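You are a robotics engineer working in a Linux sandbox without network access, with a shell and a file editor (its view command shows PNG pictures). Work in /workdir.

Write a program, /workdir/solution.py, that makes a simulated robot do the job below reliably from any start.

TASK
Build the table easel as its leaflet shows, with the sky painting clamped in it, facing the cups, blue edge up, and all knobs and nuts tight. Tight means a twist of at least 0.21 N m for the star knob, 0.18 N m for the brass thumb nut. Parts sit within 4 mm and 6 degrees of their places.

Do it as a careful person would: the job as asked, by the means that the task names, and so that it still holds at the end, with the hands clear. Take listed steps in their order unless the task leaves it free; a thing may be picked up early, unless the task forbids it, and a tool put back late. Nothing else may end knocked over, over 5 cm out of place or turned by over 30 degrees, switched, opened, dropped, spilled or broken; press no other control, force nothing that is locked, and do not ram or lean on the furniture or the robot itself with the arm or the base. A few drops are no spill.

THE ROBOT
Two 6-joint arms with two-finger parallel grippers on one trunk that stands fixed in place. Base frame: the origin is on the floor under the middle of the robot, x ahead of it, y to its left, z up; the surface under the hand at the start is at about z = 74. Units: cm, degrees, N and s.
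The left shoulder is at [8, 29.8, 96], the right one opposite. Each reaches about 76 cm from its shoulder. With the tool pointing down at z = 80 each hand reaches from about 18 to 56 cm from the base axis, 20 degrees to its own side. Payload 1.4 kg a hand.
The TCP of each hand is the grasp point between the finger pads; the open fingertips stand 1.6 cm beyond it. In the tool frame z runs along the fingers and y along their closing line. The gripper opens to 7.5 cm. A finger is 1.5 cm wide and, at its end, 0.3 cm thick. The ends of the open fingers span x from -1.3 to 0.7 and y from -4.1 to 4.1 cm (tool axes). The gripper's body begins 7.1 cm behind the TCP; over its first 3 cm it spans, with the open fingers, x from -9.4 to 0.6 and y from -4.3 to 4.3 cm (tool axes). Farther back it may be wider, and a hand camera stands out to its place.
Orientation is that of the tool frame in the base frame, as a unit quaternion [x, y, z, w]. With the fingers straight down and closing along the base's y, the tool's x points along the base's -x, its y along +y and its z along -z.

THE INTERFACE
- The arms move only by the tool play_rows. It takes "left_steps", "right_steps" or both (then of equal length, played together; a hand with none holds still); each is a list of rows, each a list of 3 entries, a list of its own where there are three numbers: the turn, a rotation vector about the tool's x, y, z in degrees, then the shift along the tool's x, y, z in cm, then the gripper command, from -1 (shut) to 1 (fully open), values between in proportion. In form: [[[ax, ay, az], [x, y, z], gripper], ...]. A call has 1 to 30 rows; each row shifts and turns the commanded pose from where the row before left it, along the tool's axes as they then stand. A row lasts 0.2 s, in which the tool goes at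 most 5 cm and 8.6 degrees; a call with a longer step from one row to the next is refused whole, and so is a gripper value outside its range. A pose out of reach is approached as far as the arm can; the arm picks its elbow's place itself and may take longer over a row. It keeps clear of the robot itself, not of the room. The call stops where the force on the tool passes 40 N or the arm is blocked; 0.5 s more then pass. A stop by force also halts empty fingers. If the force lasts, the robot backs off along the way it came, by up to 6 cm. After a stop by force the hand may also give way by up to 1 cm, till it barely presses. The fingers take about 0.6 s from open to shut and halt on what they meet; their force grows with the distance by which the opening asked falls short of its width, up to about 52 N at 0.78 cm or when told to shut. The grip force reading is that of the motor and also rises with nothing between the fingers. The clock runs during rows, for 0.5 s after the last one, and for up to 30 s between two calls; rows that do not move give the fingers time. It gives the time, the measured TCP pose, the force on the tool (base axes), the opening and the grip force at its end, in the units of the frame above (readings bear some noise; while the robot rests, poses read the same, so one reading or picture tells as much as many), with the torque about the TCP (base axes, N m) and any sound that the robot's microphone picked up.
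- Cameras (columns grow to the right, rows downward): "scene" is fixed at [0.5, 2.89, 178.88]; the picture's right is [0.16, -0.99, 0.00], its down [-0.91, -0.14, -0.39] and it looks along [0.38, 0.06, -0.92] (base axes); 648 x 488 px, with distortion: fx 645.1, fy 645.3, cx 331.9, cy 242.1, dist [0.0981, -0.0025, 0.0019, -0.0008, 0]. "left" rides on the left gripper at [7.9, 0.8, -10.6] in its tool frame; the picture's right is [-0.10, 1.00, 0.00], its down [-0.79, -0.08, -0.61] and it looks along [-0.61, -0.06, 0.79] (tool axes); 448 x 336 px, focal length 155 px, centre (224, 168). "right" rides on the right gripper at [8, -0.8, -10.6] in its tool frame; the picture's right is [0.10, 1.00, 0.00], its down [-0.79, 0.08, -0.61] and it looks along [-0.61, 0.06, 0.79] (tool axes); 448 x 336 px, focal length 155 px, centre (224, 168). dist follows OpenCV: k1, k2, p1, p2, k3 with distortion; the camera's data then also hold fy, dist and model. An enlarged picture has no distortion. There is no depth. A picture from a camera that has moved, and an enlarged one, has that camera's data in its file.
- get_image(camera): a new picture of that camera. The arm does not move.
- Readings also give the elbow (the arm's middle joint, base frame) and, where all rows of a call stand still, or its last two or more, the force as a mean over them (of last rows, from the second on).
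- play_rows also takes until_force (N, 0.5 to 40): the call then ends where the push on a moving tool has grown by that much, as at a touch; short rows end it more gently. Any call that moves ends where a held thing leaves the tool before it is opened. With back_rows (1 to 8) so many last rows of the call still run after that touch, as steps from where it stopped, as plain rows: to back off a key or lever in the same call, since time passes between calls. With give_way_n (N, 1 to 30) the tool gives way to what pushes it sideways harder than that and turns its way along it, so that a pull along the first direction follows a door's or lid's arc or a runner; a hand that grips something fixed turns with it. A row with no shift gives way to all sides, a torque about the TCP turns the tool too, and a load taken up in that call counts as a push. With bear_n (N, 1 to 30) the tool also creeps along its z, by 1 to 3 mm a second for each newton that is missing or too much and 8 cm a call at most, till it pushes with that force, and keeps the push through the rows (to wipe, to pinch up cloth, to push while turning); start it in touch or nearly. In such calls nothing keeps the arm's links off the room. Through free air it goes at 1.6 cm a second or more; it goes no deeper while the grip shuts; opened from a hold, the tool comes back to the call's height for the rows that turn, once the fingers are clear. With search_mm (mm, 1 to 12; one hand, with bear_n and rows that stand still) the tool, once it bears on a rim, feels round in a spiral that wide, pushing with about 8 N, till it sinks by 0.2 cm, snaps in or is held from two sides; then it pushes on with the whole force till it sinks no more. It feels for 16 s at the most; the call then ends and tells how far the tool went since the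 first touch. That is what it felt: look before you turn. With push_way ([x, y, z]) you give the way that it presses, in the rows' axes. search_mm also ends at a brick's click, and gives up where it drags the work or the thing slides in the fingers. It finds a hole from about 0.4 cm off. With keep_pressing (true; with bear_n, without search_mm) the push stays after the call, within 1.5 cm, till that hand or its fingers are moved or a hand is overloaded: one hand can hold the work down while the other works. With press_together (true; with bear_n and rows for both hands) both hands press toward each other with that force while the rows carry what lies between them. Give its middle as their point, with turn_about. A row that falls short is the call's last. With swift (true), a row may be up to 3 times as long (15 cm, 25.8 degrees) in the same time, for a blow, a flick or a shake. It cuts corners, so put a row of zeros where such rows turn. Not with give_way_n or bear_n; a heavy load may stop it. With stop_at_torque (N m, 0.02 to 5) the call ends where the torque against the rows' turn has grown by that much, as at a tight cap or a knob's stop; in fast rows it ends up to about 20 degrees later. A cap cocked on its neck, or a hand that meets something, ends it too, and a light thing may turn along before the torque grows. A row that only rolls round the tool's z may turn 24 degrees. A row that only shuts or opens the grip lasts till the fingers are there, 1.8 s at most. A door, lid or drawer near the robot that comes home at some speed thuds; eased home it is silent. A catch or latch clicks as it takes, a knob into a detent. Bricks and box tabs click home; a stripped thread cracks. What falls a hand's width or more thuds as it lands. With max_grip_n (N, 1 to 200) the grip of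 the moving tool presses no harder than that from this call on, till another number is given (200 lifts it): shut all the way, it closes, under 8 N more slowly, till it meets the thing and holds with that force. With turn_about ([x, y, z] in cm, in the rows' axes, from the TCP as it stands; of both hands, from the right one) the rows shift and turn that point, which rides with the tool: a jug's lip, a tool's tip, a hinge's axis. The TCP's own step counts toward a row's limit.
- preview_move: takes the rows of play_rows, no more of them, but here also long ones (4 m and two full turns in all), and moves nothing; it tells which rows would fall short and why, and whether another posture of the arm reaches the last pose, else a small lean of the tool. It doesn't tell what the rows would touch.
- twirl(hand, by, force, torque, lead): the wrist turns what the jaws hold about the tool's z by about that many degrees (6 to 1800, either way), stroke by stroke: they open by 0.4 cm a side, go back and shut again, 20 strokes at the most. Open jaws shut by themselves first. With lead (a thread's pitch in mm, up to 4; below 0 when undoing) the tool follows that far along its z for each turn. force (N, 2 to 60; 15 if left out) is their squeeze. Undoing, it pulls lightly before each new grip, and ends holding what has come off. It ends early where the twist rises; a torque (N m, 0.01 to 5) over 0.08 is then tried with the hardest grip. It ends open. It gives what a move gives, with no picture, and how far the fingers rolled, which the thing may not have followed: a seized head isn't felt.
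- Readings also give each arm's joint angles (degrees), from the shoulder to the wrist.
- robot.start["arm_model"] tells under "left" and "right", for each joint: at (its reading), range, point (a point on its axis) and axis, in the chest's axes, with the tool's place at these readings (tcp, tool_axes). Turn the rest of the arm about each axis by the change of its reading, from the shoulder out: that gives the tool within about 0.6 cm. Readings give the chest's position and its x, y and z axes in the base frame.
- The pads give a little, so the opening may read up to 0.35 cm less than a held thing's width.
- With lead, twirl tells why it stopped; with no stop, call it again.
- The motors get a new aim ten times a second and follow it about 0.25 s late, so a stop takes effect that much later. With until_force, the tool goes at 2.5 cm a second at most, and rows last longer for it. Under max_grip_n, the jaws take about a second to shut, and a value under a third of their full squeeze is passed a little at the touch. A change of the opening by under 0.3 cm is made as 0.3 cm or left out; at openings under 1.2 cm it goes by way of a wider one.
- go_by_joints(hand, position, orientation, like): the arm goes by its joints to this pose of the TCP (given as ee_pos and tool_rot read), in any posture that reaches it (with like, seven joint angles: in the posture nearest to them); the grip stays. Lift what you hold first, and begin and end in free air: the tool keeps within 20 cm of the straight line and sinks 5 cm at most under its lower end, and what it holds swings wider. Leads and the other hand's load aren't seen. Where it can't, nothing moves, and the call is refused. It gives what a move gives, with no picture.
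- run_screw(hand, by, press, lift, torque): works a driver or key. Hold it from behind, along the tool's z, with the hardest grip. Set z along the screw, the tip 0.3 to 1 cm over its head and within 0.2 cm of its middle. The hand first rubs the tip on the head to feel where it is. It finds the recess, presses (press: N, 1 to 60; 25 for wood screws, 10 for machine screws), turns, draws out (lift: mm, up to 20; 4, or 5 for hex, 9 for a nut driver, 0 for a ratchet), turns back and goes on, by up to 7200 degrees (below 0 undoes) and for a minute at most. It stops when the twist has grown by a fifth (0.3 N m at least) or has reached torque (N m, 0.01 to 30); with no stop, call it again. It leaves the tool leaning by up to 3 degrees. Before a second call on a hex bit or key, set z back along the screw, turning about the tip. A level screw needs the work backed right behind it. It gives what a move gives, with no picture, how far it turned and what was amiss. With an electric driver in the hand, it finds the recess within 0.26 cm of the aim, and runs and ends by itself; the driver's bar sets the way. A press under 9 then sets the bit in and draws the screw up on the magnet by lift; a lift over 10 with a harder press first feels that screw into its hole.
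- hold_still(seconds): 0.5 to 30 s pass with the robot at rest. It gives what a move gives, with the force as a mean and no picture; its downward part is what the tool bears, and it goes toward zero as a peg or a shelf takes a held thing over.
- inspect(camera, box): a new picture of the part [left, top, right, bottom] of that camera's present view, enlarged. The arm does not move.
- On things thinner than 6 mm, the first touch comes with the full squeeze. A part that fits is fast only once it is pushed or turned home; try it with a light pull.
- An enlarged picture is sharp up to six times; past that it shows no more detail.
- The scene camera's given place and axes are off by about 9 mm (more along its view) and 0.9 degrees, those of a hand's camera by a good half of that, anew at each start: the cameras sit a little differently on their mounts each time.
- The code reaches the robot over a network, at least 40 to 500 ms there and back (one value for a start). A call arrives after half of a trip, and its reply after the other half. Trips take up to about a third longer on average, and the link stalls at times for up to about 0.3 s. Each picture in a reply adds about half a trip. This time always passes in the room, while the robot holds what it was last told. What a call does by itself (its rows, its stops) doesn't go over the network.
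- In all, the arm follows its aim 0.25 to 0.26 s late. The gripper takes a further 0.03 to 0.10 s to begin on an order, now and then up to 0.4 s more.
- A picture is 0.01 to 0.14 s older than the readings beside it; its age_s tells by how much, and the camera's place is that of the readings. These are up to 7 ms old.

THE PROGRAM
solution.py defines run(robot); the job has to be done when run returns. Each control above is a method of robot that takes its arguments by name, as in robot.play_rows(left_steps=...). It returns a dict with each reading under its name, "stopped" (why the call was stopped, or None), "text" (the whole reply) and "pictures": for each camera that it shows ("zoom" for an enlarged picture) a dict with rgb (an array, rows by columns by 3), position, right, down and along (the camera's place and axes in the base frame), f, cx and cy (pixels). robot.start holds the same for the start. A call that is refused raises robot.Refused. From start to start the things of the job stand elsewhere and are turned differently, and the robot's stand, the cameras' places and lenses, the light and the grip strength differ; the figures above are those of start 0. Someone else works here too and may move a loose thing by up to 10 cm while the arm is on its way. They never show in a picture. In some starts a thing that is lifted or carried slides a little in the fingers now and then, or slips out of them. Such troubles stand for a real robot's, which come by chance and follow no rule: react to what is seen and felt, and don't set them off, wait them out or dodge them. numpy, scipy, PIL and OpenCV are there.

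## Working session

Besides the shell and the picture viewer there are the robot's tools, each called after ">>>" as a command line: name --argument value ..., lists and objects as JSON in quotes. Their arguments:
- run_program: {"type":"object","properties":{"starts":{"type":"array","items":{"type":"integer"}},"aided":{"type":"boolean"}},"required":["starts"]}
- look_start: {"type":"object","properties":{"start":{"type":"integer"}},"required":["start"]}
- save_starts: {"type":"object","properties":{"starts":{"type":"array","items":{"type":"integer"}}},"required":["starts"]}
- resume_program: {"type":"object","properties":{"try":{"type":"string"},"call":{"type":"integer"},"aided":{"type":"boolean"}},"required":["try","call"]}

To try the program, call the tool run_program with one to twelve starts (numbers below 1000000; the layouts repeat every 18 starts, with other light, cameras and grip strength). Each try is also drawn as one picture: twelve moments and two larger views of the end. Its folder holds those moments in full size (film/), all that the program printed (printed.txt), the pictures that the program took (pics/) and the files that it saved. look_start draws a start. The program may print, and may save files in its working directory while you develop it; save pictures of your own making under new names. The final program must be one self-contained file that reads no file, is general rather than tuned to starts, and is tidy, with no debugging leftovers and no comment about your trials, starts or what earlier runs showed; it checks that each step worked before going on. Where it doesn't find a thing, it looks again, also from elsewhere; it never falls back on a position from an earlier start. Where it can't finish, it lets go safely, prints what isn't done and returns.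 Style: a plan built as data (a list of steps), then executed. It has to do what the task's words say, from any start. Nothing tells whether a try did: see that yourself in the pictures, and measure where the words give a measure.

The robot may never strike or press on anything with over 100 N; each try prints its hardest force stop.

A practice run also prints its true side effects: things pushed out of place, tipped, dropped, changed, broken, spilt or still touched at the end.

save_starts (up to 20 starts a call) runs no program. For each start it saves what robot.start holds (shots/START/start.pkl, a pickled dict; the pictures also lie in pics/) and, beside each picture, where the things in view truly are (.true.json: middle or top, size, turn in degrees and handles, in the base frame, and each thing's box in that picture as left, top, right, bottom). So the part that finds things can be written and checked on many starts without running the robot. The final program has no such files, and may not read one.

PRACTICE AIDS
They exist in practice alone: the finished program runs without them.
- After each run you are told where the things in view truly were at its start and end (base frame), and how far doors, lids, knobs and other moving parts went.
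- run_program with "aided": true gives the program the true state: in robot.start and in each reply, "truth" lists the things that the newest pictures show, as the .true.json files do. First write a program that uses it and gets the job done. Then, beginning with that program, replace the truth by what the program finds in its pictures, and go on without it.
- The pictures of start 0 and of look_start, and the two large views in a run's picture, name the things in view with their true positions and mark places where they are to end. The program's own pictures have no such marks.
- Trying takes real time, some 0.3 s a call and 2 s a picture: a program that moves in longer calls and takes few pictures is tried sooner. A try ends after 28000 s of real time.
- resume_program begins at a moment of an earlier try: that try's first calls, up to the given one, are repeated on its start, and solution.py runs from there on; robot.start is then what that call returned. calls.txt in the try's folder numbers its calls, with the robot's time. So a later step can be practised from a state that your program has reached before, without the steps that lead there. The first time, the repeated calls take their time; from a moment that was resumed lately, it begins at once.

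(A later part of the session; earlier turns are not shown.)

```bash
cd /workdir && ls && wc -l src/*.py && ps aux | grep -c fake.py; ls tmp/z*_*.txt | wc -l; grep -L "is built" tmp/z*_*.txt
```

```text
__pycache__
all21.sh
allfake.sh
bak
bench1.py
bench2.py
bench3.py
dbg.py
dev.py
dimfit.py
dims.py
e1.py
e2.py
e3.py
e4.py
e5.py
e6.py
e7.py
e8.py
ed1.py
ed10.py
ed2.py
ed3.py
ed4.py
ed5.py
ed6.py
ed7.py
ed8.py
ed9.py
ent.py
exp1.py
exp2.py
exp3.py
exp4.py
exp5.py
exp6.py
exp7.py
exp8.py
exp9.py
exp_collect.py
exp_fing.py
exp_plat.py
exp_shape.py
exp_zoom.py
fake.py
fuzz.sh
lg.sh
mk.sh
mont.py
pics
replay.py
runs
shots
solution.py
src
start0
sub.py
surv.py
t1.py
t10.py
t11.py
t12.py
t13.py
t14.py
t15.py
t16.py
t17.py
t18.py
t19.py
t2.py
t20.py
t21.py
t22.py
t23.py
t24.py
t25.py
t26.py
t27.py
t28.py
t29.py
t3.py
t30.py
t31.py
t32.py
t33.py
t34.py
t35.py
t36.py
t37.py
t38.py
t39.py
t4.py
t40.py
t41.py
t42.py
t43.py
t44.py
t45.py
t46.py
t47.py
t48.py
t49.py
t5.py
t50.py
t51.py
t52.py
t53.py
t6.py
t7.py
t8.py
t9.py
tmp
top.py
tr.py
wrap.py
   160 src/a_geom.py
   142 src/b_shape.py
    86 src/c_parts.py
   228 src/d_view.py
   178 src/e_arm.py
    76 src/f_plan.py
   188 src/g_find.py
   275 src/h_shop.py
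   147 src/i_scout.py
   168 src/j_grasp.py
   317 src/k_carry.py
   439 src/l_build.py
    55 src/z_run.py
  2459 total
3
1
tmp/z0_1.txt
```

```bash
cd /workdir && cat src/a_geom.py src/b_shape.py src/c_parts.py
```

```text
import collections
import itertools
import math

import cv2
import numpy as np
from scipy.ndimage import binary_opening, distance_transform_edt, map_coordinates
from scipy.spatial import ConvexHull
from scipy.spatial.transform import Rotation

TABLE = 74.0
X, Y, Z = np.eye(3)


# ---------------------------------------------------------------- poses (4 x 4, cm)

def unit(v):
    v = np.asarray(v, float)
    return v / (np.linalg.norm(v, axis=-1, keepdims=True) + 1e-12)


def pose(R=None, p=(0, 0, 0)):
    T = np.eye(4)
    if R is not None:
        T[:3, :3] = R
    T[:3, 3] = p
    return T


def shift(x=0.0, y=0.0, z=0.0):
    return pose(None, (x, y, z))


def exp3(v):
    return cv2.Rodrigues(np.asarray(v, float))[0]


def log3(R):
    return Rotation.from_matrix(R).as_rotvec()


def turn(axis, degrees, about=(0, 0, 0)):
    R = exp3(np.asarray(axis, float) * math.radians(degrees))
    return pose(R, np.asarray(about, float) - R @ np.asarray(about, float))


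def inv(T):
    return pose(T[:3, :3].T, -T[:3, :3].T @ T[:3, 3])


def apply(T, P):
    return np.asarray(P, float) @ T[:3, :3].T + T[:3, 3]


def twist(v):
    """The pose of a small step: three turns (rad), then three shifts."""
    return pose(exp3(v[:3]), v[3:])


def untwist(T):
    return np.r_[log3(T[:3, :3]), T[:3, 3]]


def gap_between(A, B):
    """Distance (cm) and angle (degrees) between two poses."""
    v = untwist(inv(A) @ B)
    return float(np.linalg.norm(v[3:])), math.degrees(np.linalg.norm(v[:3]))


def blend(A, B, s):
    return A @ twist(s * untwist(inv(A) @ B))


def heading(T):
    return math.degrees(math.atan2(T[1, 0], T[0, 0]))


def lean(T):
    return math.degrees(math.acos(np.clip(T[2, 2], -1, 1)))


def wrap(degrees, period=360.0):
    return (degrees + period / 2) % period - period / 2


def box_corners(lo, hi):
    return np.array(list(itertools.product(*zip(lo, hi))))


def on_table(x, y, yaw=0.0):
    return shift(x, y, TABLE) @ turn(Z, yaw)


DOWN = pose(np.diag([-1.0, 1.0, -1.0]))


def tool_at(p, yaw=0.0, pitch=0.0, sway=0.0):
    """The tool at p, turned by yaw about the vertical, its fingers swung forward by pitch and sideways by sway."""
    return shift(*p) @ turn(Z, yaw) @ turn(X, sway) @ turn(Y, -pitch) @ DOWN


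# ---------------------------------------------------------------- the arm's kinematics

SIDE = {"left": 1.0, "right": -1.0}
CHEST = np.array([0.0, 0.0, 96.0])
UPPER, FORE, WRIST, HAND = 26.4, (24.5, 6.0), 7.4, (4.4, 16.63)
LIMITS = np.array([[-145.0, 145.0], [-88, 118], [24, 175], [-88, 88], [-88, 88], [-118, 118]])


def spin(i, degrees):
    c, s = math.cos(math.radians(degrees)), math.sin(math.radians(degrees))
    T = np.eye(4)
    j, k = (i + 1) % 3, (i + 2) % 3
    T[j, j], T[j, k], T[k, j], T[k, k] = c, -s, s, c
    return T


def shoulder(side):
    return CHEST + (6, 30 * SIDE[side], 0)


def links(side, q):
    """The frames of the six joints and of the tool. Both arms count their angles the same way here."""
    F = [shift(*shoulder(side)) @ spin(2, q[0])]
    F.append(F[-1] @ shift(x=2) @ spin(1, q[1]))
    F.append(F[-1] @ shift(z=UPPER) @ spin(1, q[2] - 90))
    F.append(F[-1] @ shift(FORE[0], 0, FORE[1]) @ spin(1, q[3] - 90))
    F.append(F[-1] @ shift(z=-WRIST) @ spin(0, q[4]))
    F.append(F[-1] @ spin(2, q[5]))
    F.append(F[-1] @ shift(-HAND[0], 0, -HAND[1]) @ DOWN)
    return F


def forward(side, q):
    return links(side, q)[-1]


def inverse(side, T):
    """The elbow-up joint angles of tool poses; the limits are not checked, and the arm is straight for one too far."""
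    R = T[..., :3, :3] @ DOWN[:3, :3]
    w = T[..., :3, 3] + R @ (HAND[0], 0, HAND[1]) - shoulder(side)
    q0 = np.arctan2(w[..., 1], w[..., 0])
    c, s = np.cos(q0)[..., None], np.sin(q0)[..., None]
    ahead, aside = c * R[..., 0, :] + s * R[..., 1, :], c * R[..., 1, :] - s * R[..., 0, :]
    pitch = np.arctan2(ahead[..., 2], R[..., 2, 2])
    r = np.hypot(w[..., 0], w[..., 1]) - 2 + WRIST * np.sin(pitch)
    z = w[..., 2] + WRIST * np.cos(pitch)
    fore = math.hypot(*FORE)
    bend = np.arccos(np.clip((r * r + z * z - UPPER ** 2 - fore ** 2) / (2 * UPPER * fore), -1, 1))
    q1 = np.arctan2(r, z) - np.arctan2(fore * np.sin(bend), UPPER + fore * np.cos(bend))
    q2 = bend + math.atan2(FORE[1], FORE[0])
    q4, q5 = -np.arcsin(np.clip(aside[..., 2], -1, 1)), np.arctan2(aside[..., 0], aside[..., 1])
    return np.degrees(np.stack([q0, q1, q2, (pitch - q1 - q2) % (2 * np.pi) - np.pi, q4, q5], -1))


def slack(q):
    """Degrees left to a joint limit, to the stretched elbow, or till the wrist is over the shoulder."""
    a = np.radians(np.cumsum(q[..., 1:4], -1))
    ahead = UPPER * np.sin(a[..., 0]) + FORE[0] * np.sin(a[..., 1]) - FORE[1] * np.cos(a[..., 1]) + WRIST * np.sin(a[..., 2])
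    return np.minimum(np.minimum(q - LIMITS[:, 0], LIMITS[:, 1] - q).min(-1), 3 * (ahead - 6))


# ---------------------------------------------------------------- models of the things

class Shape:
    """Convex solids, which hide and obstruct, and the edges that a camera can see on them."""

    STEP = 0.15

    def __init__(self):
        self.solids, self.barrels, self.corners = [], [], np.zeros((0, 3))
        self.points, self.tangents, self.clouds = np.zeros((0, 3)), np.zeros((0, 3)), {}

    def solid(self, corners):
        corners = np.asarray(corners, float)
        planes = np.unique(np.round(ConvexHull(corners).equations, 5), axis=0)
        middle = (corners.min(0) + corners.max(0)) / 2
        self.solids.append((planes, middle, np.linalg.norm(corners - middle, axis=1).max(), corners))
        self.corners = np.vstack([self.corners, corners])
        return self

    def trace(self, points, tangents):
        self.points = np.vstack([self.points, points])
        self.tangents = np.vstack([self.tangents, unit(tangents)])
        return self

    def line(self, *path):
        for a, b in zip(np.array(path[:-1], float), np.array(path[1:], float)):
            n = max(1, round(np.linalg.norm(b - a) / self.STEP))
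            self.trace(a + ((np.arange(n) + 0.5) / n)[:, None] * (b - a), np.tile(b - a, (n, 1)))
        return self

    def frame(self, xs, ys, z):
        return self.line(*[(xs[i], ys[j], z) for i, j in ((0, 0), (1, 0), (1, 1), (0, 1), (0, 0))])

    def ring(self, middle, radius, u=X, v=Y):
        a = np.linspace(0, 2 * np.pi, max(16, round(2 * np.pi * radius / self.STEP)), endpoint=False)[:, None]
        return self.trace(middle + radius * (np.cos(a) * u + np.sin(a) * v), np.cos(a) * v - np.sin(a) * u)

    def box(self, xs, ys, zs):
        return self.solid(list(itertools.product(xs, ys, zs)))

    def block(self, xs, ys, zs):
        for x, y in itertools.product(xs, ys):
            self.line((x, y, zs[0]), (x, y, zs[1]))
        return self.frame(xs, ys, zs[0]).frame(xs, ys, zs[1]).box(xs, ys, zs)

    def bar(self, xs, section):
        """A straight piece along x with the given outline in y and z."""
        for x in xs:
            self.line(*[(x, y, z) for y, z in section + section[:1]])
        for y, z in section:
            self.line((xs[0], y, z), (xs[1], y, z))
        return self

    def cylinder(self, x, y, zs, radii, sides=14):
        a = np.linspace(0, 2 * np.pi, sides, endpoint=False)
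        return self.solid([(x + r * np.cos(t), y + r * np.sin(t), z) for z, r in zip(zs, radii) for t in a])

    def barrel(self, x, y, zs, radius, top_radius=None):
        radii = (radius, top_radius or radius)
        self.barrels.append((x, y, zs, radii))
        return self.cylinder(x, y, zs, radii)

    def outline(self, eye):
        """Edge points and their directions, with the flanks of round pieces as they appear from eye."""
        P, D = [self.points], [self.tangents]
        for x, y, zs, radii in self.barrels:
            far = math.hypot(eye[0] - x, eye[1] - y)
            if far > 1.3 * max(radii):
                n = max(2, round((zs[1] - zs[0]) / self.STEP))
                s = (np.arange(n) + 0.5) / n
                r = radii[0] + s * (radii[1] - radii[0])
                for way in (-1, 1):
                    a = math.atan2(eye[1] - y, eye[0] - x) + way * math.acos(radii[0] / far)
                    P.append(np.c_[x + r * math.cos(a), y + r * math.sin(a), zs[0] + s * (zs[1] - zs[0])])
                    D.append(np.tile(unit(P[-1][-1] - P[-1][0]), (n, 1)))
        return np.vstack(P), np.vstack(D)

    def cloud(self, spacing):
        """Points all over the solids' surface."""
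        if spacing in self.clouds:
            return self.clouds[spacing]
        P = []
        for *_, corners in self.solids:
            for a, b, c in corners[ConvexHull(corners).simplices]:
                n = math.ceil(2 * np.linalg.norm([a - b, b - c, c - a], axis=1).max() / spacing)
                i, j = (k.reshape(-1, 1) / n for k in np.triu_indices(n + 1))
                P.append(a + (j - i) * (b - a) + i * (c - a))
        P = np.vstack([self.corners] + P)
        first = np.unique(np.floor(P / spacing + 0.37), axis=0, return_index=True)[1]
        return self.clouds.setdefault(spacing, np.unique(np.vstack([self.corners, P[first]]).round(3), axis=0))

    def hides(self, eye, P, inset):
        """Which of the points lie behind a solid, seen from eye."""
        hidden = np.zeros(len(P), bool)
        ray = P - eye
        length = np.linalg.norm(ray, axis=1) + 1e-9
        for planes, middle, radius, _ in self.solids:
            along = np.clip(ray @ (middle - eye) / length, 0, length)
            near = np.flatnonzero(np.linalg.norm(eye + ray * (along / length)[:, None] - middle, axis=1) < radius + 0.5)
            if len(near):
                start = planes[:, :3] @ eye + planes[:, 3] + inset
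                rate = ray[near] @ planes[:, :3].T + 1e-12
                cross = -start / rate
                enter = np.where(rate < 0, cross, 0).max(1)
                hidden[near] |= np.maximum(enter, 0) < np.minimum(np.where(rate > 0, cross, 1).min(1), 1)
        return hidden

    def distance(self, P):
        """A lower bound of each point's distance from the solids."""
        return np.min([(P @ planes[:, :3].T + planes[:, 3]).max(1) for planes, *_ in self.solids], axis=0)


def both(v, about=0.0):
    return about - v, about + v


class Body:
    """A shape at a pose, which may ride on another body."""

    def __init__(self, kind, shape, local, parent=None):
        self.kind, self.shape, self.local, self.parent = kind, shape, local, parent

    @property
    def T(self):
        return self.local if self.parent is None else self.parent.T @ self.local

    def place(self, T):
        self.local = T if self.parent is None else inv(self.parent.T) @ T

    def attach(self, parent):
        T = self.T
        self.parent = parent
        self.place(T)

    def bounds(self):
        corners = apply(self.T, self.shape.corners)
        return corners.min(0), corners.max(0)

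    def chain(self):
        return [self] + (self.parent.chain() if self.parent else [])


# Each part's origin is the middle of its underside, x runs along it and its front is -y.
BOARD, BEAM, SOCKET = 2.0, 3.6, 3.6
STUD_X, STUD_Y, STUD_TOP = 10.0, 3.75, 7.0
POST_X, POST_TOP, POST_TIP, CROSS_HOLE = 5.0, 23.8, 26.2, 5.2
PEG_SHANK, PEG_LENGTH = 2.6, 4.9
WELL_X, WELL_Y, WELL_DEPTH = 7.0, -4.0, 1.0
LEDGE, LEDGE_Y, CLAMP_Y = 2.2, 1.1, 1.0


def part_shapes():
    base = Shape().block(both(12.5), both(7.25), (0.05, BOARD - 0.03))
    beam = Shape().block(both(12), both(2), (0, BEAM))
    ledge = Shape().bar(both(10.5), [(2.8, 0), (2.8, LEDGE), (-1.8, LEDGE), (-1.8, 3.97), (-2.8, 3.97), (-2.8, 0)])
    ledge.box(both(10.5), both(2.8), (0, LEDGE)).box(both(10.5), (-2.8, -1.8), (0, 3.97))
    clamp = Shape().bar(both(7.5), [(2.9, 0), (2.9, 2.3), (-2.9, 2.3), (-2.9, 0), (-2.25, 0), (-2.25, 0.7), (2.25, 0.7), (2.25, 0)])
    clamp.box(both(7.5), both(2.9), (0.7, 2.3)).box(both(7.5), (-2.9, -2.25), (0, 0.7)).box(both(7.5), (2.25, 2.9), (0, 0.7))
    rail = Shape().block(both(6.8), both(1.2), (0, 1.2))
    post = Shape().block(both(0.9), both(0.9), (0.23, 22.9)).frame(both(0.6), both(0.6), POST_TOP).frame(both(0.76), both(0.76), 0)
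    for taper in (((0.9, 0.23), (0.76, 0)), ((0.9, 22.9), (0.6, POST_TOP))):
        post.solid([(a * w, b * w, z) for a in (-1, 1) for b in (-1, 1) for w, z in taper])
    post.barrel(0, 0, (POST_TOP, POST_TIP - 0.1), 0.3).ring((0, 0, POST_TIP - 0.1), 0.28)
    for k in (-1, 1):
        base.barrel(k * STUD_X, STUD_Y, (BOARD, STUD_TOP - 0.15), 0.39).ring((k * STUD_X, STUD_Y, STUD_TOP - 0.15), 0.37)
        base.ring((k * WELL_X, WELL_Y, BOARD - 0.03), 2.12)
        beam.ring((k * STUD_X, 0, BEAM), 0.5).frame(both(0.93, k * POST_X), both(0.93), BEAM)
        ledge.frame(both(0.93, k * POST_X), both(0.93, LEDGE_Y), LEDGE)
        clamp.frame(both(0.93, k * POST_X), both(0.93, CLAMP_Y), 2.3)
        rail.ring((k * POST_X, 0, 1.2), 0.56)
        post.ring((0, k * 0.9, CROSS_HOLE), 0.41, X, Z)
        for j in (-1, 1):
            post.line((k * 0.9, j * 0.9, 22.9), (k * 0.6, j * 0.6, POST_TOP))
    peg = Shape().barrel(0, 0, (0, 0.25), 0.27, 0.39).barrel(0, 0, (0.25, PEG_SHANK), 0.39).ring((0, 0, 0.01), 0.27)
    peg.barrel(0, 0, (PEG_SHANK, PEG_LENGTH - 0.05), 0.7).ring((0, 0, PEG_SHANK), 0.7).ring((0, 0, PEG_LENGTH - 0.04), 0.66)
    cup = Shape().barrel(0, 0, (0, 3.3), 2.04, 2.07).ring((0, 0, 3.36), 2.17).ring((0, 0, 0.03), 2.04)
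    nut = Shape().barrel(0, 0, (0.6, 1.4), 1.28).barrel(0, 0, (0, 0.6), 0.73)
    nut.ring((0, 0, 0.6), 1.28).ring((0, 0, 1.4), 1.28).ring((0, 0, 1.5), 0.31)
    knob = Shape().barrel(0, 0, (0.48, 1.45), 1.5).barrel(0, 0, (0, 0.48), 0.8)
    knob.ring((0, 0, 0.48), 1.5).ring((0, 0, 1.5), 1.47).ring((0, 0, 1.5), 0.4)
    painting = Shape().block(both(8.97), both(0.89), (0, 12.97))
    return {"base": base, "beam": beam, "knob": knob, "upright": post, "peg": peg, "ledge": ledge,
            "painting": painting, "clamp": clamp, "rail": rail, "nut": nut, "cup": cup}


SHAPES = part_shapes()
CROSS_RINGS = Shape().ring((0, -0.9, CROSS_HOLE), 0.41, X, Z).ring((0, 0.9, CROSS_HOLE), 0.41, X, Z)
CROSS_RINGS.box(both(0.4), both(0.4), both(0.4, CROSS_HOLE))


def finger_shape(way):
    """One finger in the tool's axes, its pad at y = 0."""
    def piece(*corners):
        return shape.solid([(x, way * y, z) for x, ys, z in corners for y in ys])

    shape = Shape()
    shape.line(*[(x, way * y, z) for x, y, z in ((0.74, 2.28, -5.0), (0.72, 0.75, -1.29), (0.7, 0.27, 1.46), (0.62, 0.04, 1.55),
                                                 (-0.34, 0, 1.36), (-1.59, 0.01, 0.08), (-4.66, 0.21, -3.3))])
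    piece((0.7, (0, 0.28), 1.55), (-0.35, (0, 0.25), 1.4), (0.72, (0, 0.75), -1.3), (-2.85, (0.1, 0.6), -1.3))
    piece((0.72, (0, 0.75), -1.3), (-2.85, (0.1, 0.6), -1.3), (0.74, (0.2, 2.2), -4.6), (-6.2, (0.2, 2.0), -4.6))
    piece((0.75, (0.2, 2.7), -4.6), (-9.5, (0.2, 2.7), -4.6), (0.75, (-0.5, 2.7), -7.1), (-9.5, (-0.5, 2.7), -7.1))
    return shape


def hand_shape():
    hand = Shape().box((-9.4, 0.75), both(4.3), (-9.0, -5.7)).box((-9.4, -6.8), both(1.7), (-11.6, -9.0))
    return hand.cylinder(-HAND[0], 0, (-19.5, -9.0), (3.1, 3.1), 10)


def lens_shape(mount):
    """The hand's camera and its boom, in the tool's axes."""
    cube = apply(mount, list(itertools.product(both(1.3), both(1.3), (-2.8, -0.3))))
    return Shape().solid(cube).solid([apply(mount, (0, 0, -1.6)) * (k, k, 1) + (0, y, z) for k in (0, 1)
                                      for y in both(0.7) for z in both(0.7)])


FINGERS = {way: finger_shape(way) for way in (-1, 1)}
HAND_SHAPE = hand_shape()
LIMBS = [Shape().cylinder(0, 0, (-14, 4.5), (5, 5), 8),
         Shape().box(both(3), both(3.2), (0, 20)).box(both(3.8), both(4.2), (18, 30.2)),
         Shape().box((-3.5, 6), both(4.2), (-3.5, 9.5)).box((5, 24.5), both(3), (3, 9)),
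         Shape().box((-3, 6), both(3.8), (-3.2, 3.2)).box((3, 10.3), both(3.2), (-10.6, -2)),
         Shape().box(both(3.2), both(3.2), (-3, 3))]
FRONT = 16.25
STAND = Shape().box((-14, FRONT), both(43.3), (79.5, 85.8)).cylinder(-4.4, 0.6, (83, 150), (4.5, 4.5), 8)
STAND.line((FRONT, -43, 79.5), (FRONT, 43, 79.5)).line((8, -43.3, 85.8), (FRONT, -43.3, 85.8), (FRONT, 43.3, 85.8), (8, 43.3, 85.8))
```

```bash
cd /workdir && cat src/d_view.py src/e_arm.py src/f_plan.py
```

```text
# ---------------------------------------------------------------- fitting models to pictures

def picture_pose(picture):
    R = np.c_[picture["right"], picture["down"], picture["along"]]
    return pose(Rotation.from_matrix(R).as_matrix(), picture["position"])


class View:
    """A picture with the body that took it."""

    def __init__(self, picture, camera):
        self.camera, self.rgb = camera, np.ascontiguousarray(picture["rgb"])
        self.f = np.array([picture["f"], picture.get("fy", picture["f"])])
        self.centre = np.array([picture["cx"], picture["cy"]]) - 0.5
        self.size = np.array(self.rgb.shape[1::-1])
        if picture.get("dist") is not None:
            K = np.array([[self.f[0], 0, self.centre[0]], [0, self.f[1], self.centre[1]], [0, 0, 1]])
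            self.rgb = cv2.undistort(self.rgb, K, np.asarray(picture["dist"], float))
        tone = cv2.GaussianBlur(np.sqrt(self.rgb.astype(np.float32) + 8), (0, 0), 0.8)
        self.gx = cv2.Scharr(tone, -1, 1, 0) / 32
        self.gy = cv2.Scharr(tone, -1, 0, 1) / 32
        self.grain = max(0.03, float(np.median(np.linalg.norm(self.gx, axis=2))))
        self.charts, self.robot = {}, []

    def project(self, Q):
        """Pixels of points given in the camera's axes."""
        return Q[..., :2] / np.maximum(Q[..., 2:], 1e-3) * self.f + self.centre

    def pixels(self, P):
        return self.project(apply(inv(self.camera.T), P))

    def inside(self, U, border=3):
        return np.all((U >= border) & (U <= self.size - 1 - border), axis=-1)

    def rays(self, U):
        return np.concatenate([(U - self.centre) / self.f, np.ones(U.shape[:-1] + (1,))], -1) @ self.camera.T[:3, :3].T

    def ground(self, U, z):
        """Where the rays of these pixels meet the level z."""
        eye, rays = self.camera.T[:3, 3], self.rays(np.asarray(U, float))
        return eye + rays * ((z - eye[2]) / np.minimum(rays[..., 2:], -1e-3))

    def hidden(self, P, screens, owner=None):
        eye, hidden = self.camera.T[:3, 3], np.zeros(len(P), bool)
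        camera = inv(self.camera.T)
        U = self.project(apply(camera, P))
        for body in screens:
            if body.kind == "lens" and body.parent is self.camera.parent:
                continue
            T = body.T
            Q = apply(camera @ T, body.shape.corners)
            V = self.project(Q)
            if Q[:, 2].max() < 0 or Q[:, 2].min() > 1 and ((V.min(0) > U.max(0) + 5) | (V.max(0) < U.min(0) - 5)).any():
                continue
            back = inv(T)
            inset = 0.06 if body is owner else -0.15 if body.kind == "robot" else 0.03
            hidden |= body.shape.hides(apply(back, eye), apply(back, P), inset)
        return hidden

    def normals(self, T, P, D):
        """Pixels, unit normals and foreshortening of the edge points of a body at T."""
        M = inv(self.camera.T) @ T
        Q, E = apply(M, P), D @ M[:3, :3].T
        way = E[:, :2] - Q[:, :2] * (E[:, 2:] / np.maximum(Q[:, 2:], 1e-3))
        return self.project(Q), unit(np.c_[-way[:, 1], way[:, 0]]), np.linalg.norm(way, axis=1), Q

    def visible(self, body, screens, spacing=3.0):
        """The body's edge points that this picture can show, thinned out to a few pixels apart."""
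        T = body.T
        P, D = body.shape.outline(apply(inv(T), self.camera.T[:3, 3]))
        U, N, length, Q = self.normals(T, P, D)
        keep = np.flatnonzero(self.inside(U) & (Q[:, 2] > 2) & (length > 0.2))
        if len(keep):
            stride = np.cumsum(Shape.STEP * length[keep] * self.f[0] / Q[keep, 2] / spacing).astype(int)
            keep = keep[np.r_[True, np.diff(stride) > 0]]
            keep = keep[~self.hidden(apply(T, P[keep]), [body] + [s for s in screens + self.robot if s is not body], body)]
        return P[keep], D[keep]

    def response(self, U, N):
        """How strongly the colour changes across the normals N (and not along them), in units of the grain."""
        at = U.astype(np.float32)
        gx, gy = (cv2.remap(g, at[..., 0], at[..., 1], cv2.INTER_LINEAR) for g in (self.gx, self.gy))
        nx, ny = N[:, None, 0, None], N[:, None, 1, None]
        across = np.linalg.norm(gx * nx + gy * ny, axis=2)
        return np.maximum(across - 0.7 * np.linalg.norm(gy * nx - gx * ny, axis=2), 0) / self.grain

    def edginess(self, U, N, blur):
        """How much of an edge across N there is within about blur pixels of U: up to 1, and near 0 in clutter."""
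        blur = min((1.2, 2.0, 3.0, 4.5, 6.5), key=lambda level: abs(level - blur))
        if blur not in self.charts:
            angles = np.arange(8) * np.pi / 8
            across = [np.linalg.norm(self.gx * math.cos(t) + self.gy * math.sin(t), axis=2) for t in angles]
            charts = [np.maximum(across[k] - 0.8 * across[k - 4], 0) / self.grain for k in range(8)]
            disc = cv2.getStructuringElement(cv2.MORPH_ELLIPSE, (2 * int(blur * 0.8) + 1,) * 2)
            charts = np.array([cv2.GaussianBlur(cv2.dilate(c / (c + 6), disc), (0, 0), 0.55 * blur) for c in charts])
            self.charts[blur] = np.pad(120 * (charts - 0.7 * charts.mean(0)), ((0, 0), (1, 1), (1, 1))).astype(np.int8)
        at = np.clip(U + 1.5, 0, self.size + 1).astype(int)
        way = np.round(np.arctan2(N[..., 1], N[..., 0]) * 8 / np.pi).astype(int) % 8
        return self.charts[blur][way, at[..., 1], at[..., 0]] / np.float32(120)

    def edges_near(self, U, N, reach):
        """For each point, the offset along its normal to the likeliest edge, and that edge's weight."""
        steps = np.arange(-math.ceil(reach) - 1, math.ceil(reach) + 2, dtype=float)
        line = U[:, None] + steps[None, :, None] * N[:, None]
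        side = 1.2 * np.c_[-N[:, 1], N[:, 0]][:, None]
        S = (self.response(line - side, N) + self.response(line, N) + self.response(line + side, N)) / 3
        mid = S[:, 1:-1]
        peaks = np.where((mid >= S[:, :-2]) & (mid > S[:, 2:]) & (mid > 1.6), mid / (mid + 5), 0)
        best = (peaks * np.exp(-0.7 * (steps[1:-1] / reach) ** 2)).argmax(1)
        rows = np.arange(len(U))
        a, b, c = S[rows, best], S[rows, best + 1], S[rows, best + 2]
        offset = steps[best + 1] + np.clip(0.5 * (a - c) / np.minimum(a - 2 * b + c, -1e-6), -0.5, 0.5)
        return offset, np.minimum(peaks[rows, best] * 1.8, 1.0)

    def support(self, body, screens, across=False):
        """The share of the body's visible edge points, or of those across its length, that are confirmed, and their number."""
        P, D = self.visible(body, screens)
        if across:
            some = np.abs(D[:, np.ptp(body.shape.corners, axis=0).argmax()]) < 0.7
            P, D = P[some], D[some]
        if len(P) < 4:
            return 0.0, 0
        U, N, _, Q = self.normals(body.T, P, D)
        tolerance = np.clip(0.07 * self.f[0] / np.median(Q[:, 2]), 1.0, 3.0)
        offset, weight = self.edges_near(U, N, tolerance + 0.5)
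        return float(np.mean((weight > 0) & (np.abs(offset) < tolerance))), len(P)


def play(turns=(0, 0, 0), shifts=(0, 0, 0)):
    """How far a body may be off: turns (degrees) and shifts (cm) along its parent's axes, as columns."""
    sigma = np.r_[np.radians(np.broadcast_to(turns, 3)), np.broadcast_to(shifts, 3)]
    return np.diag(sigma)[:, sigma > 0]


def pivot_of(body):
    """A held thing turns about the grasp point, all else about its own origin (given in the parent's axes)."""
    return np.zeros(3) if body.parent is not None and body.parent.kind == "tool" else body.local[:3, 3]


def nudged(local, pivot, step):
    return shift(*pivot) @ twist(step) @ shift(*-pivot) @ local


def pixel_rates(view, body, P, free):
    """How the pixels of a body's points move with the free numbers (points x 2 x numbers)."""
    C, world = view.camera.T, apply(body.T, P)
    Q = apply(inv(C), world)
    depth = np.maximum(Q[:, 2], 1.0)[:, None, None]
    slope = (C[:3, :2].T - Q[:, :2, None] / depth * C[:3, 2]) * view.f[:, None] / depth
    J = np.zeros((len(P), 2, next(iter(free.values())).shape[1]))
    for sign, chain in ((1, body.chain()), (-1, view.camera.chain())):
        for node in chain:
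            if node in free:
                frame = node.parent.T if node.parent else np.eye(4)
                arm = (world - apply(frame, pivot_of(node)))[:, None]
                rates = np.concatenate([np.cross(arm, slope) @ frame[:3, :3], slope @ frame[:3, :3]], 2)
                J += sign * (rates.reshape(-1, 6) @ free[node]).reshape(J.shape)
    return J


def rough_fit(seen, free, rng):
    """Search the widest directions of the doubt by trial, where it is too wide for following the nearest edges."""
    keep = 500 / max(500, sum(len(item[2]) for item in seen))
    sets = []
    for view, body, P, D in seen:
        some = rng.random(len(P)) < max(keep, 20 / len(P))
        U, N, *_ = view.normals(body.T, P[some], D[some])
        sets.append((view, U, N, pixel_rates(view, body, P[some], free)))
    J = np.concatenate([item[3] for item in sets])
    _, sizes, ways = np.linalg.svd(J.reshape(-1, J.shape[2]) / math.sqrt(len(J)), full_matrices=False)
    sizes, ways = sizes[:7], ways[:7]
    if sizes[0] < 2.0:
        return np.zeros(J.shape[2])
    count = min(4000, 150 * len(sizes) ** 2)
    trials, blur = np.r_[np.zeros((1, len(sizes))), 1.25 * rng.normal(size=(count, len(sizes)))], min(6.0, max(1.5, sizes[0] / 2.5))
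    while True:
        scores = -0.004 * (trials ** 2).sum(1)
        for view, U, N, rates in sets:
            scores += view.edginess(U + np.einsum("pik,tk->tpi", rates @ ways.T, trials), N, blur).sum(1) / len(J)
        trials = trials[np.argsort(-scores)[:25]]
        if blur < 1.3:
            return trials[0] @ ways
        near = np.repeat(trials, count // 100, 0)
        trials = np.r_[trials, near + rng.normal(size=near.shape) * np.minimum(0.7, 0.6 * blur / sizes)]
        blur = max(1.2, blur * 0.65)


def fit(views, targets, free, screens, reaches=(4, 3, 2.5, 2, 1.5), rng=None):
    """Move the free bodies till the targets' edges lie on those in the views.

    free tells each body's step for a common row of numbers, each of which is expected to be about 1 in size.
    Returns these numbers and their covariance."""
    def move():
        for body, basis in free.items():
            body.local = nudged(*first[body], basis @ a)

    def sight():
        seen = [(view, body, *view.visible(body, screens)) for view in views for body in targets]
        return [item for item in seen if len(item[2]) >= 4]

    first = {body: (body.local, pivot_of(body)) for body in free}
    n = next(iter(free.values())).shape[1]
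    a, H = np.zeros(n), np.eye(n)
    seen = sight()
    if seen and rng is not None:
        a = rough_fit(seen, free, rng)
        move()
    for k, reach in enumerate(reaches):
        if k == 2 or (k == 0 and a.any()):
            seen = sight()
        terms = []
        for view, body, P, D in seen:
            U, N, *_ = view.normals(body.T, P, D)
            offset, weight = view.edges_near(U, N, reach)
            terms.append((offset, weight * view.inside(U, 1), np.einsum("pi,pik->pk", N, pixel_rates(view, body, P, free))))
        if not terms:
            break
        r, w, J = (np.concatenate(part) for part in zip(*terms))
        step = np.zeros(n)
        for scale in (0.8, 0.5, 0.35, 0.3):
            W = w / (1 + ((r - J @ step) / (scale * reach)) ** 2) ** 2 / (0.6 + 0.25 * reach) ** 2
            H = J.T @ (J * W[:, None]) + np.eye(n)
            step = np.linalg.solve(H, J.T @ (W * r) - a)
        a = a + step
        move()
    return a, np.linalg.inv(H)


# ---------------------------------------------------------------- an arm as it truly stands

JOINT_AXES = (2, 1, 1, 1, 0, 2)
WEIGHTS = ((1, (0, 0, 15), 1.3), (2, (14, 0, 5), 1.0), (3, (4, 0, -4), 0.5), (6, (-4, 0, -9), 0.8))
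ERRORS, PASSING = 28, slice(22, 28)
FINGER_CLOUDS = {way: FINGERS[way].cloud(0.8) for way in FINGERS}
LIMB_CLOUDS = {2: LIMBS[2].cloud(3.0), 3: LIMBS[3].cloud(2.2)}


def joint_rates(F):
    """How each joint turns and shifts the tool, in columns."""
    axes = np.array([frame[:3, k] for frame, k in zip(F, JOINT_AXES)])
    return np.r_[axes.T, np.cross(axes, [F[6][:3, 3] - frame[:3, 3] for frame in F[:6]]).T]


# The joints' zeros are off, most so at the wrist, but the tool's place reads about right when it hangs straight ahead.
ZEROS = np.radians([1.0, 1.0, 1.0, 2.8, 2.0, 1.7])
AHEAD = joint_rates(links("left", inverse("left", tool_at((33, 29.8, 88))))) * np.repeat([0, 1], 3)[:, None]


def error_terms(F):
    """How the tool is turned and shifted from its reading by one standard deviation of each of the arm's errors.

    They are: the joints' zeros, their sag, the hand's seat, the stand's, and a rest that passes as the arm moves."""
    J = joint_rates(F)
    centres = np.array([apply(F[i], c) for i, c, _ in WEIGHTS])
    borne = np.triu(np.ones((4, 4))) * [mass for *_, mass in WEIGHTS]
    arms = borne @ centres - borne.sum(1)[:, None] * [frame[:3, 3] for frame in F[1:5]]
    torques = 0.098 * (arms[:, 0] * J[1, 1:5] - arms[:, 1] * J[0, 1:5])
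    return np.hstack([(J - AHEAD) * ZEROS, J[:, 1:5] * torques * np.radians([0.3, 0.3, 1, 1]),
                      np.kron(np.diag([math.radians(1.5), 0.35]), F[6][:3, :3]), play(1.0, 0.35), play(0.25, 0.12)])


class Arm:
    """One arm: its readings, what is known of their errors, and its bodies."""

    def __init__(self, side, mount):
        self.side, self.mount, self.errors = side, mount, np.zeros(ERRORS)
        self.reading, self.aim, self.gap, self.grip = np.eye(4), np.eye(4), 7.5, 1.0
        self.load, self.grasp, self.watching, self.travelled = None, None, False, False
        self.tool = Body("tool", None, np.eye(4))
        self.camera = Body("camera", None, mount, self.tool)
        self.fingers = [Body("robot", FINGERS[way], np.eye(4), self.tool) for way in (-1, 1)]
        self.hand = [Body("robot", HAND_SHAPE, np.eye(4), self.tool), Body("lens", lens_shape(mount), np.eye(4), self.tool)]
        self.limbs = [Body("robot", shape, np.eye(4)) for shape in LIMBS]
        self.hand_cloud = np.vstack([body.shape.cloud(1.3) for body in self.hand])

    @property
    def q(self):
        return inverse(self.side, self.reading)

    def bodies(self):
        return self.fingers + self.hand + self.limbs

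    def tool_of(self, F):
        return nudged(F[6], F[6][:3, 3], error_terms(F) @ self.errors)

    def update(self):
        F = links(self.side, self.q)
        self.tool.local = self.tool_of(F)
        for way, finger in zip((-1, 1), self.fingers):
            finger.local = shift(y=way * self.gap / 2)
        for limb, frame in zip(self.limbs, F):
            limb.local = frame

    def joints_for(self, T, rounds=2):
        """The joint readings with which the tool is truly at T."""
        aim, q = T, inverse(self.side, T)
        for _ in range(rounds):
            aim = aim @ inv(self.tool_of(links(self.side, q))) @ T
            q = inverse(self.side, aim)
        return q

    def outline(self, gap):
        """Points on the hand in the tool's axes, and the room that each of them wants."""
        fingers = np.vstack([FINGER_CLOUDS[way] + (0, way * gap / 2, 0) for way in (-1, 1)])
        return np.vstack([fingers, self.hand_cloud]), np.r_[0.06 * (1.55 - fingers[:, 2]), np.full(len(self.hand_cloud), 0.5)]

    def room(self, qs, gap, obstacles, load=np.zeros((0, 3)), floor=TABLE, own=True):
        """The least clearance (cm) of the arm, and of points that it carries, over these postures; own: from the robot too."""
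        points, pad = self.outline(gap)
        pad = np.r_[pad, np.zeros(len(load)), np.full(sum(map(len, LIMB_CLOUDS.values())), 0.5)]
        clouds, least = [], 9.0
        for q in qs:
            F = links(self.side, q)
            hand = apply(self.tool_of(F), np.vstack([points, load]))
            clouds += [hand] + [apply(F[i], cloud) for i, cloud in LIMB_CLOUDS.items()]
            if own and hand[:, 0].min() < FRONT + 5:
                least = min(least, STAND.distance(apply(F[6], points)).min() - 0.55)
            for i in range(3 * own):
                least = min(least, 2 * LIMBS[i].distance(apply(inv(F[i]), hand[len(points) - len(self.hand_cloud)::3])).min() + 0.3)
        return min(least, clearance(np.vstack(clouds), obstacles, np.tile(pad, len(qs)), floor))


def distances(P, obstacles):
    """How far each point keeps from the obstacles; from 3.5 cm on, all is one."""
    d = np.full(len(P), 3.5)
    low, high = P.min(0) - 3.5, P.max(0) + 3.5
    for body in obstacles:
        lo, hi = body.bounds()
        if np.all(lo < high) and np.all(hi > low):
            near = np.flatnonzero(P[:, 2] < hi[2] + 3.5)
            for k in (0, 1):
                near = near[np.abs(P[near, k] - (lo[k] + hi[k]) / 2) < (hi[k] - lo[k]) / 2 + 3.5]
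            if len(near):
                d[near] = np.minimum(d[near], body.shape.distance(apply(inv(body.T), P[near])))
    return d


def clearance(P, obstacles, pad=0.0, floor=TABLE):
    """How far the points keep from the floor level and the obstacles, less their pads."""
    return float((np.minimum(distances(P, obstacles), P[:, 2] - floor) - pad).min())


class Doubt:
    """The joint covariance of all that is estimated: poses of bodies and errors of arms."""

    def __init__(self):
        self.spans, self.P = {}, np.zeros((0, 0))

    def reset(self, key, basis):
        if key not in self.spans:
            self.spans[key] = slice(len(self.P), len(self.P) + len(basis))
            self.P = np.pad(self.P, (0, len(basis)))
        self.P[self.spans[key]] = self.P[:, self.spans[key]] = 0
        self.widen(key, basis)

    def widen(self, key, basis):
        self.P[self.spans[key], self.spans[key]] += basis @ basis.T

    def widen_together(self, bases):
        """Widen the doubt of several bodies by steps that they take in common."""
        rows = [k for key in bases for k in range(len(self.P))[self.spans[key]]]
        steps = np.array([step for basis in bases.values() for step in basis])
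        self.P[np.ix_(rows, rows)] += steps @ steps.T if rows else 0

    def mark(self):
        return self.P.copy(), {key: key.errors.copy() if isinstance(key, Arm) else key.local for key in self.spans}

    def rewind(self, mark):
        self.P, values = mark
        for key, value in values.items():
            if isinstance(key, Arm):
                key.errors = value
                key.update()
            else:
                key.local = value

    def fade(self, arm, keep):
        """The passing part of an arm's error is renewed as the arm moves."""
        rows = np.arange(len(self.P))[self.spans[arm]][PASSING]
        arm.errors[PASSING] *= keep
        self.P[rows] *= keep
        self.P[:, rows] *= keep
        self.P[rows, rows] += 1 - keep ** 2

    def freedom(self, bodies, arms):
        """The steps of these bodies and of the arms' tools for a row of unit numbers, and the whole state's steps."""
        A = np.zeros((len(bodies) + len(arms), 6, len(self.P)))
        for rows, key in zip(A, bodies + arms):
            rows[:, self.spans[key]] = error_terms(links(key.side, key.q)) if key in arms else np.eye(6)
        A = A.reshape(-1, len(self.P))
        sizes, ways = np.linalg.eigh(A @ self.P @ A.T)
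        sizes, ways = np.sqrt(sizes[sizes > 1e-10]), ways[:, sizes > 1e-10]
        steps = (ways * sizes).reshape(-1, 6, len(sizes))
        return dict(zip(bodies + [arm.tool for arm in arms], steps)), self.P @ A.T @ ways / sizes

    def accept(self, gain, a, spread):
        change = gain @ a
        self.P -= gain @ (np.eye(len(a)) - spread) @ gain.T
        for key, span in self.spans.items():
            if isinstance(key, Arm):
                key.errors += change[span]
                key.update()
            else:
                key.local = nudged(key.local, pivot_of(key), change[span])


# ---------------------------------------------------------------- finding a way for an arm

JOINT_PACE = np.array([1.0, 1.0, 0.8, 0.5, 0.45, 0.3])


def between(a, b, step=3.0):
    n = max(1, math.ceil(np.abs((b - a) * JOINT_PACE).max() / step))
    return [a + (b - a) * (k + 1) / n for k in range(n)]


def line_of(A, B, cm=1.5, degrees=5.0):
    """Poses on the straight way from A to B, without A."""
    far, angle = gap_between(A, B)
    n = max(1, math.ceil(far / cm), math.ceil(angle / degrees))
    return [blend(A, B, (k + 1) / n) for k in range(n)]


def find_way(arm, goal, obstacles, rng, margin):
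    """Postures that lead from the present one to the goal and keep the margin, or as much of it as the ends do."""
    start, gap = arm.q, max(arm.gap, 3.75 * (1 + arm.grip) if arm.load is None else 0)
    load = np.zeros((0, 3)) if arm.load is None else apply(arm.load.local, arm.load.shape.cloud(1.0))
    ends = [(q, arm.room([q], gap, obstacles, load) - 0.25) for q in (start, goal)]

    def free(a, b):
        qs = between(a, b)
        needs = np.array([min([margin] + [room + 0.07 * max(0, np.abs((q - end) * JOINT_PACE).max() - 2) for end, room in ends])
                          for q in qs]).round(1)
        for need in np.unique(needs)[::-1]:
            some = [q for q, n in zip(qs, needs) if n == need]
            if any(arm.room(some[k::3], gap, obstacles, load) < need for k in range(min(3, len(some)))):
                return False
        return True

    def shortened(way):
        short = [way[0]]
        while len(way) > 1:
            k = next((k for k in range(len(way) - 1, 1, -1) if free(way[0], way[k])), 1)
            way = way[k:]
            short.append(way[0])
        return short

    def eased(q):
        """Postures that raise the hand or draw it back, and from which the way to q is free."""
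        T = forward(arm.side, q)
        plain = [shift(z=h) @ T for h in (4, 9, 16)] + [shift(z=h) @ T @ shift(z=-6) for h in (0, 6)]
        for ways in (plain, [shift(*rng.uniform((-6, -6, 0), (6, 6, 12))) @ T for _ in range(25)]):
            found = [p for p in inverse(arm.side, np.array(ways)) if slack(p) > 2 and free(q, p)]
            if found:
                break
        return found[:5]

    if free(start, goal):
        return [start, goal]
    trees = [[[q]] + [[q, p] for p in eased(q)] for q in (start, goal)]
    pairs = sorted(itertools.product(*trees), key=lambda pair: pair[0][-1][1] + pair[0][-1][2] + pair[1][-1][1] + pair[1][-1][2])
    for a, b in pairs[:6]:
        if free(a[-1], b[-1]):
            return shortened(a + b[::-1])
    for trial in range(300):
        wide = min(1.0, 0.3 + trial / 100)
        q = start + (goal - start) * rng.random() + rng.normal(size=6) * wide * (35, 30, 30, 35, 35, 40) - (0, 12, 12, 0, 0, 0)
        q = np.clip(q, LIMITS[:, 0] + 4, LIMITS[:, 1] - 4)
        if slack(q) < 3 or arm.room([q], gap, obstacles, load) < margin:
            continue
        joined = []
        for tree in trees:
            near = sorted(tree, key=lambda way: np.linalg.norm((way[-1] - q) * JOINT_PACE))[:2]
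            way = next((way + [q] for way in near if free(way[-1], q)), None)
            if way:
                tree.append(way)
                joined.append(way)
        if len(joined) == 2:
            return shortened(joined[0] + joined[1][-2::-1])
    return None
```

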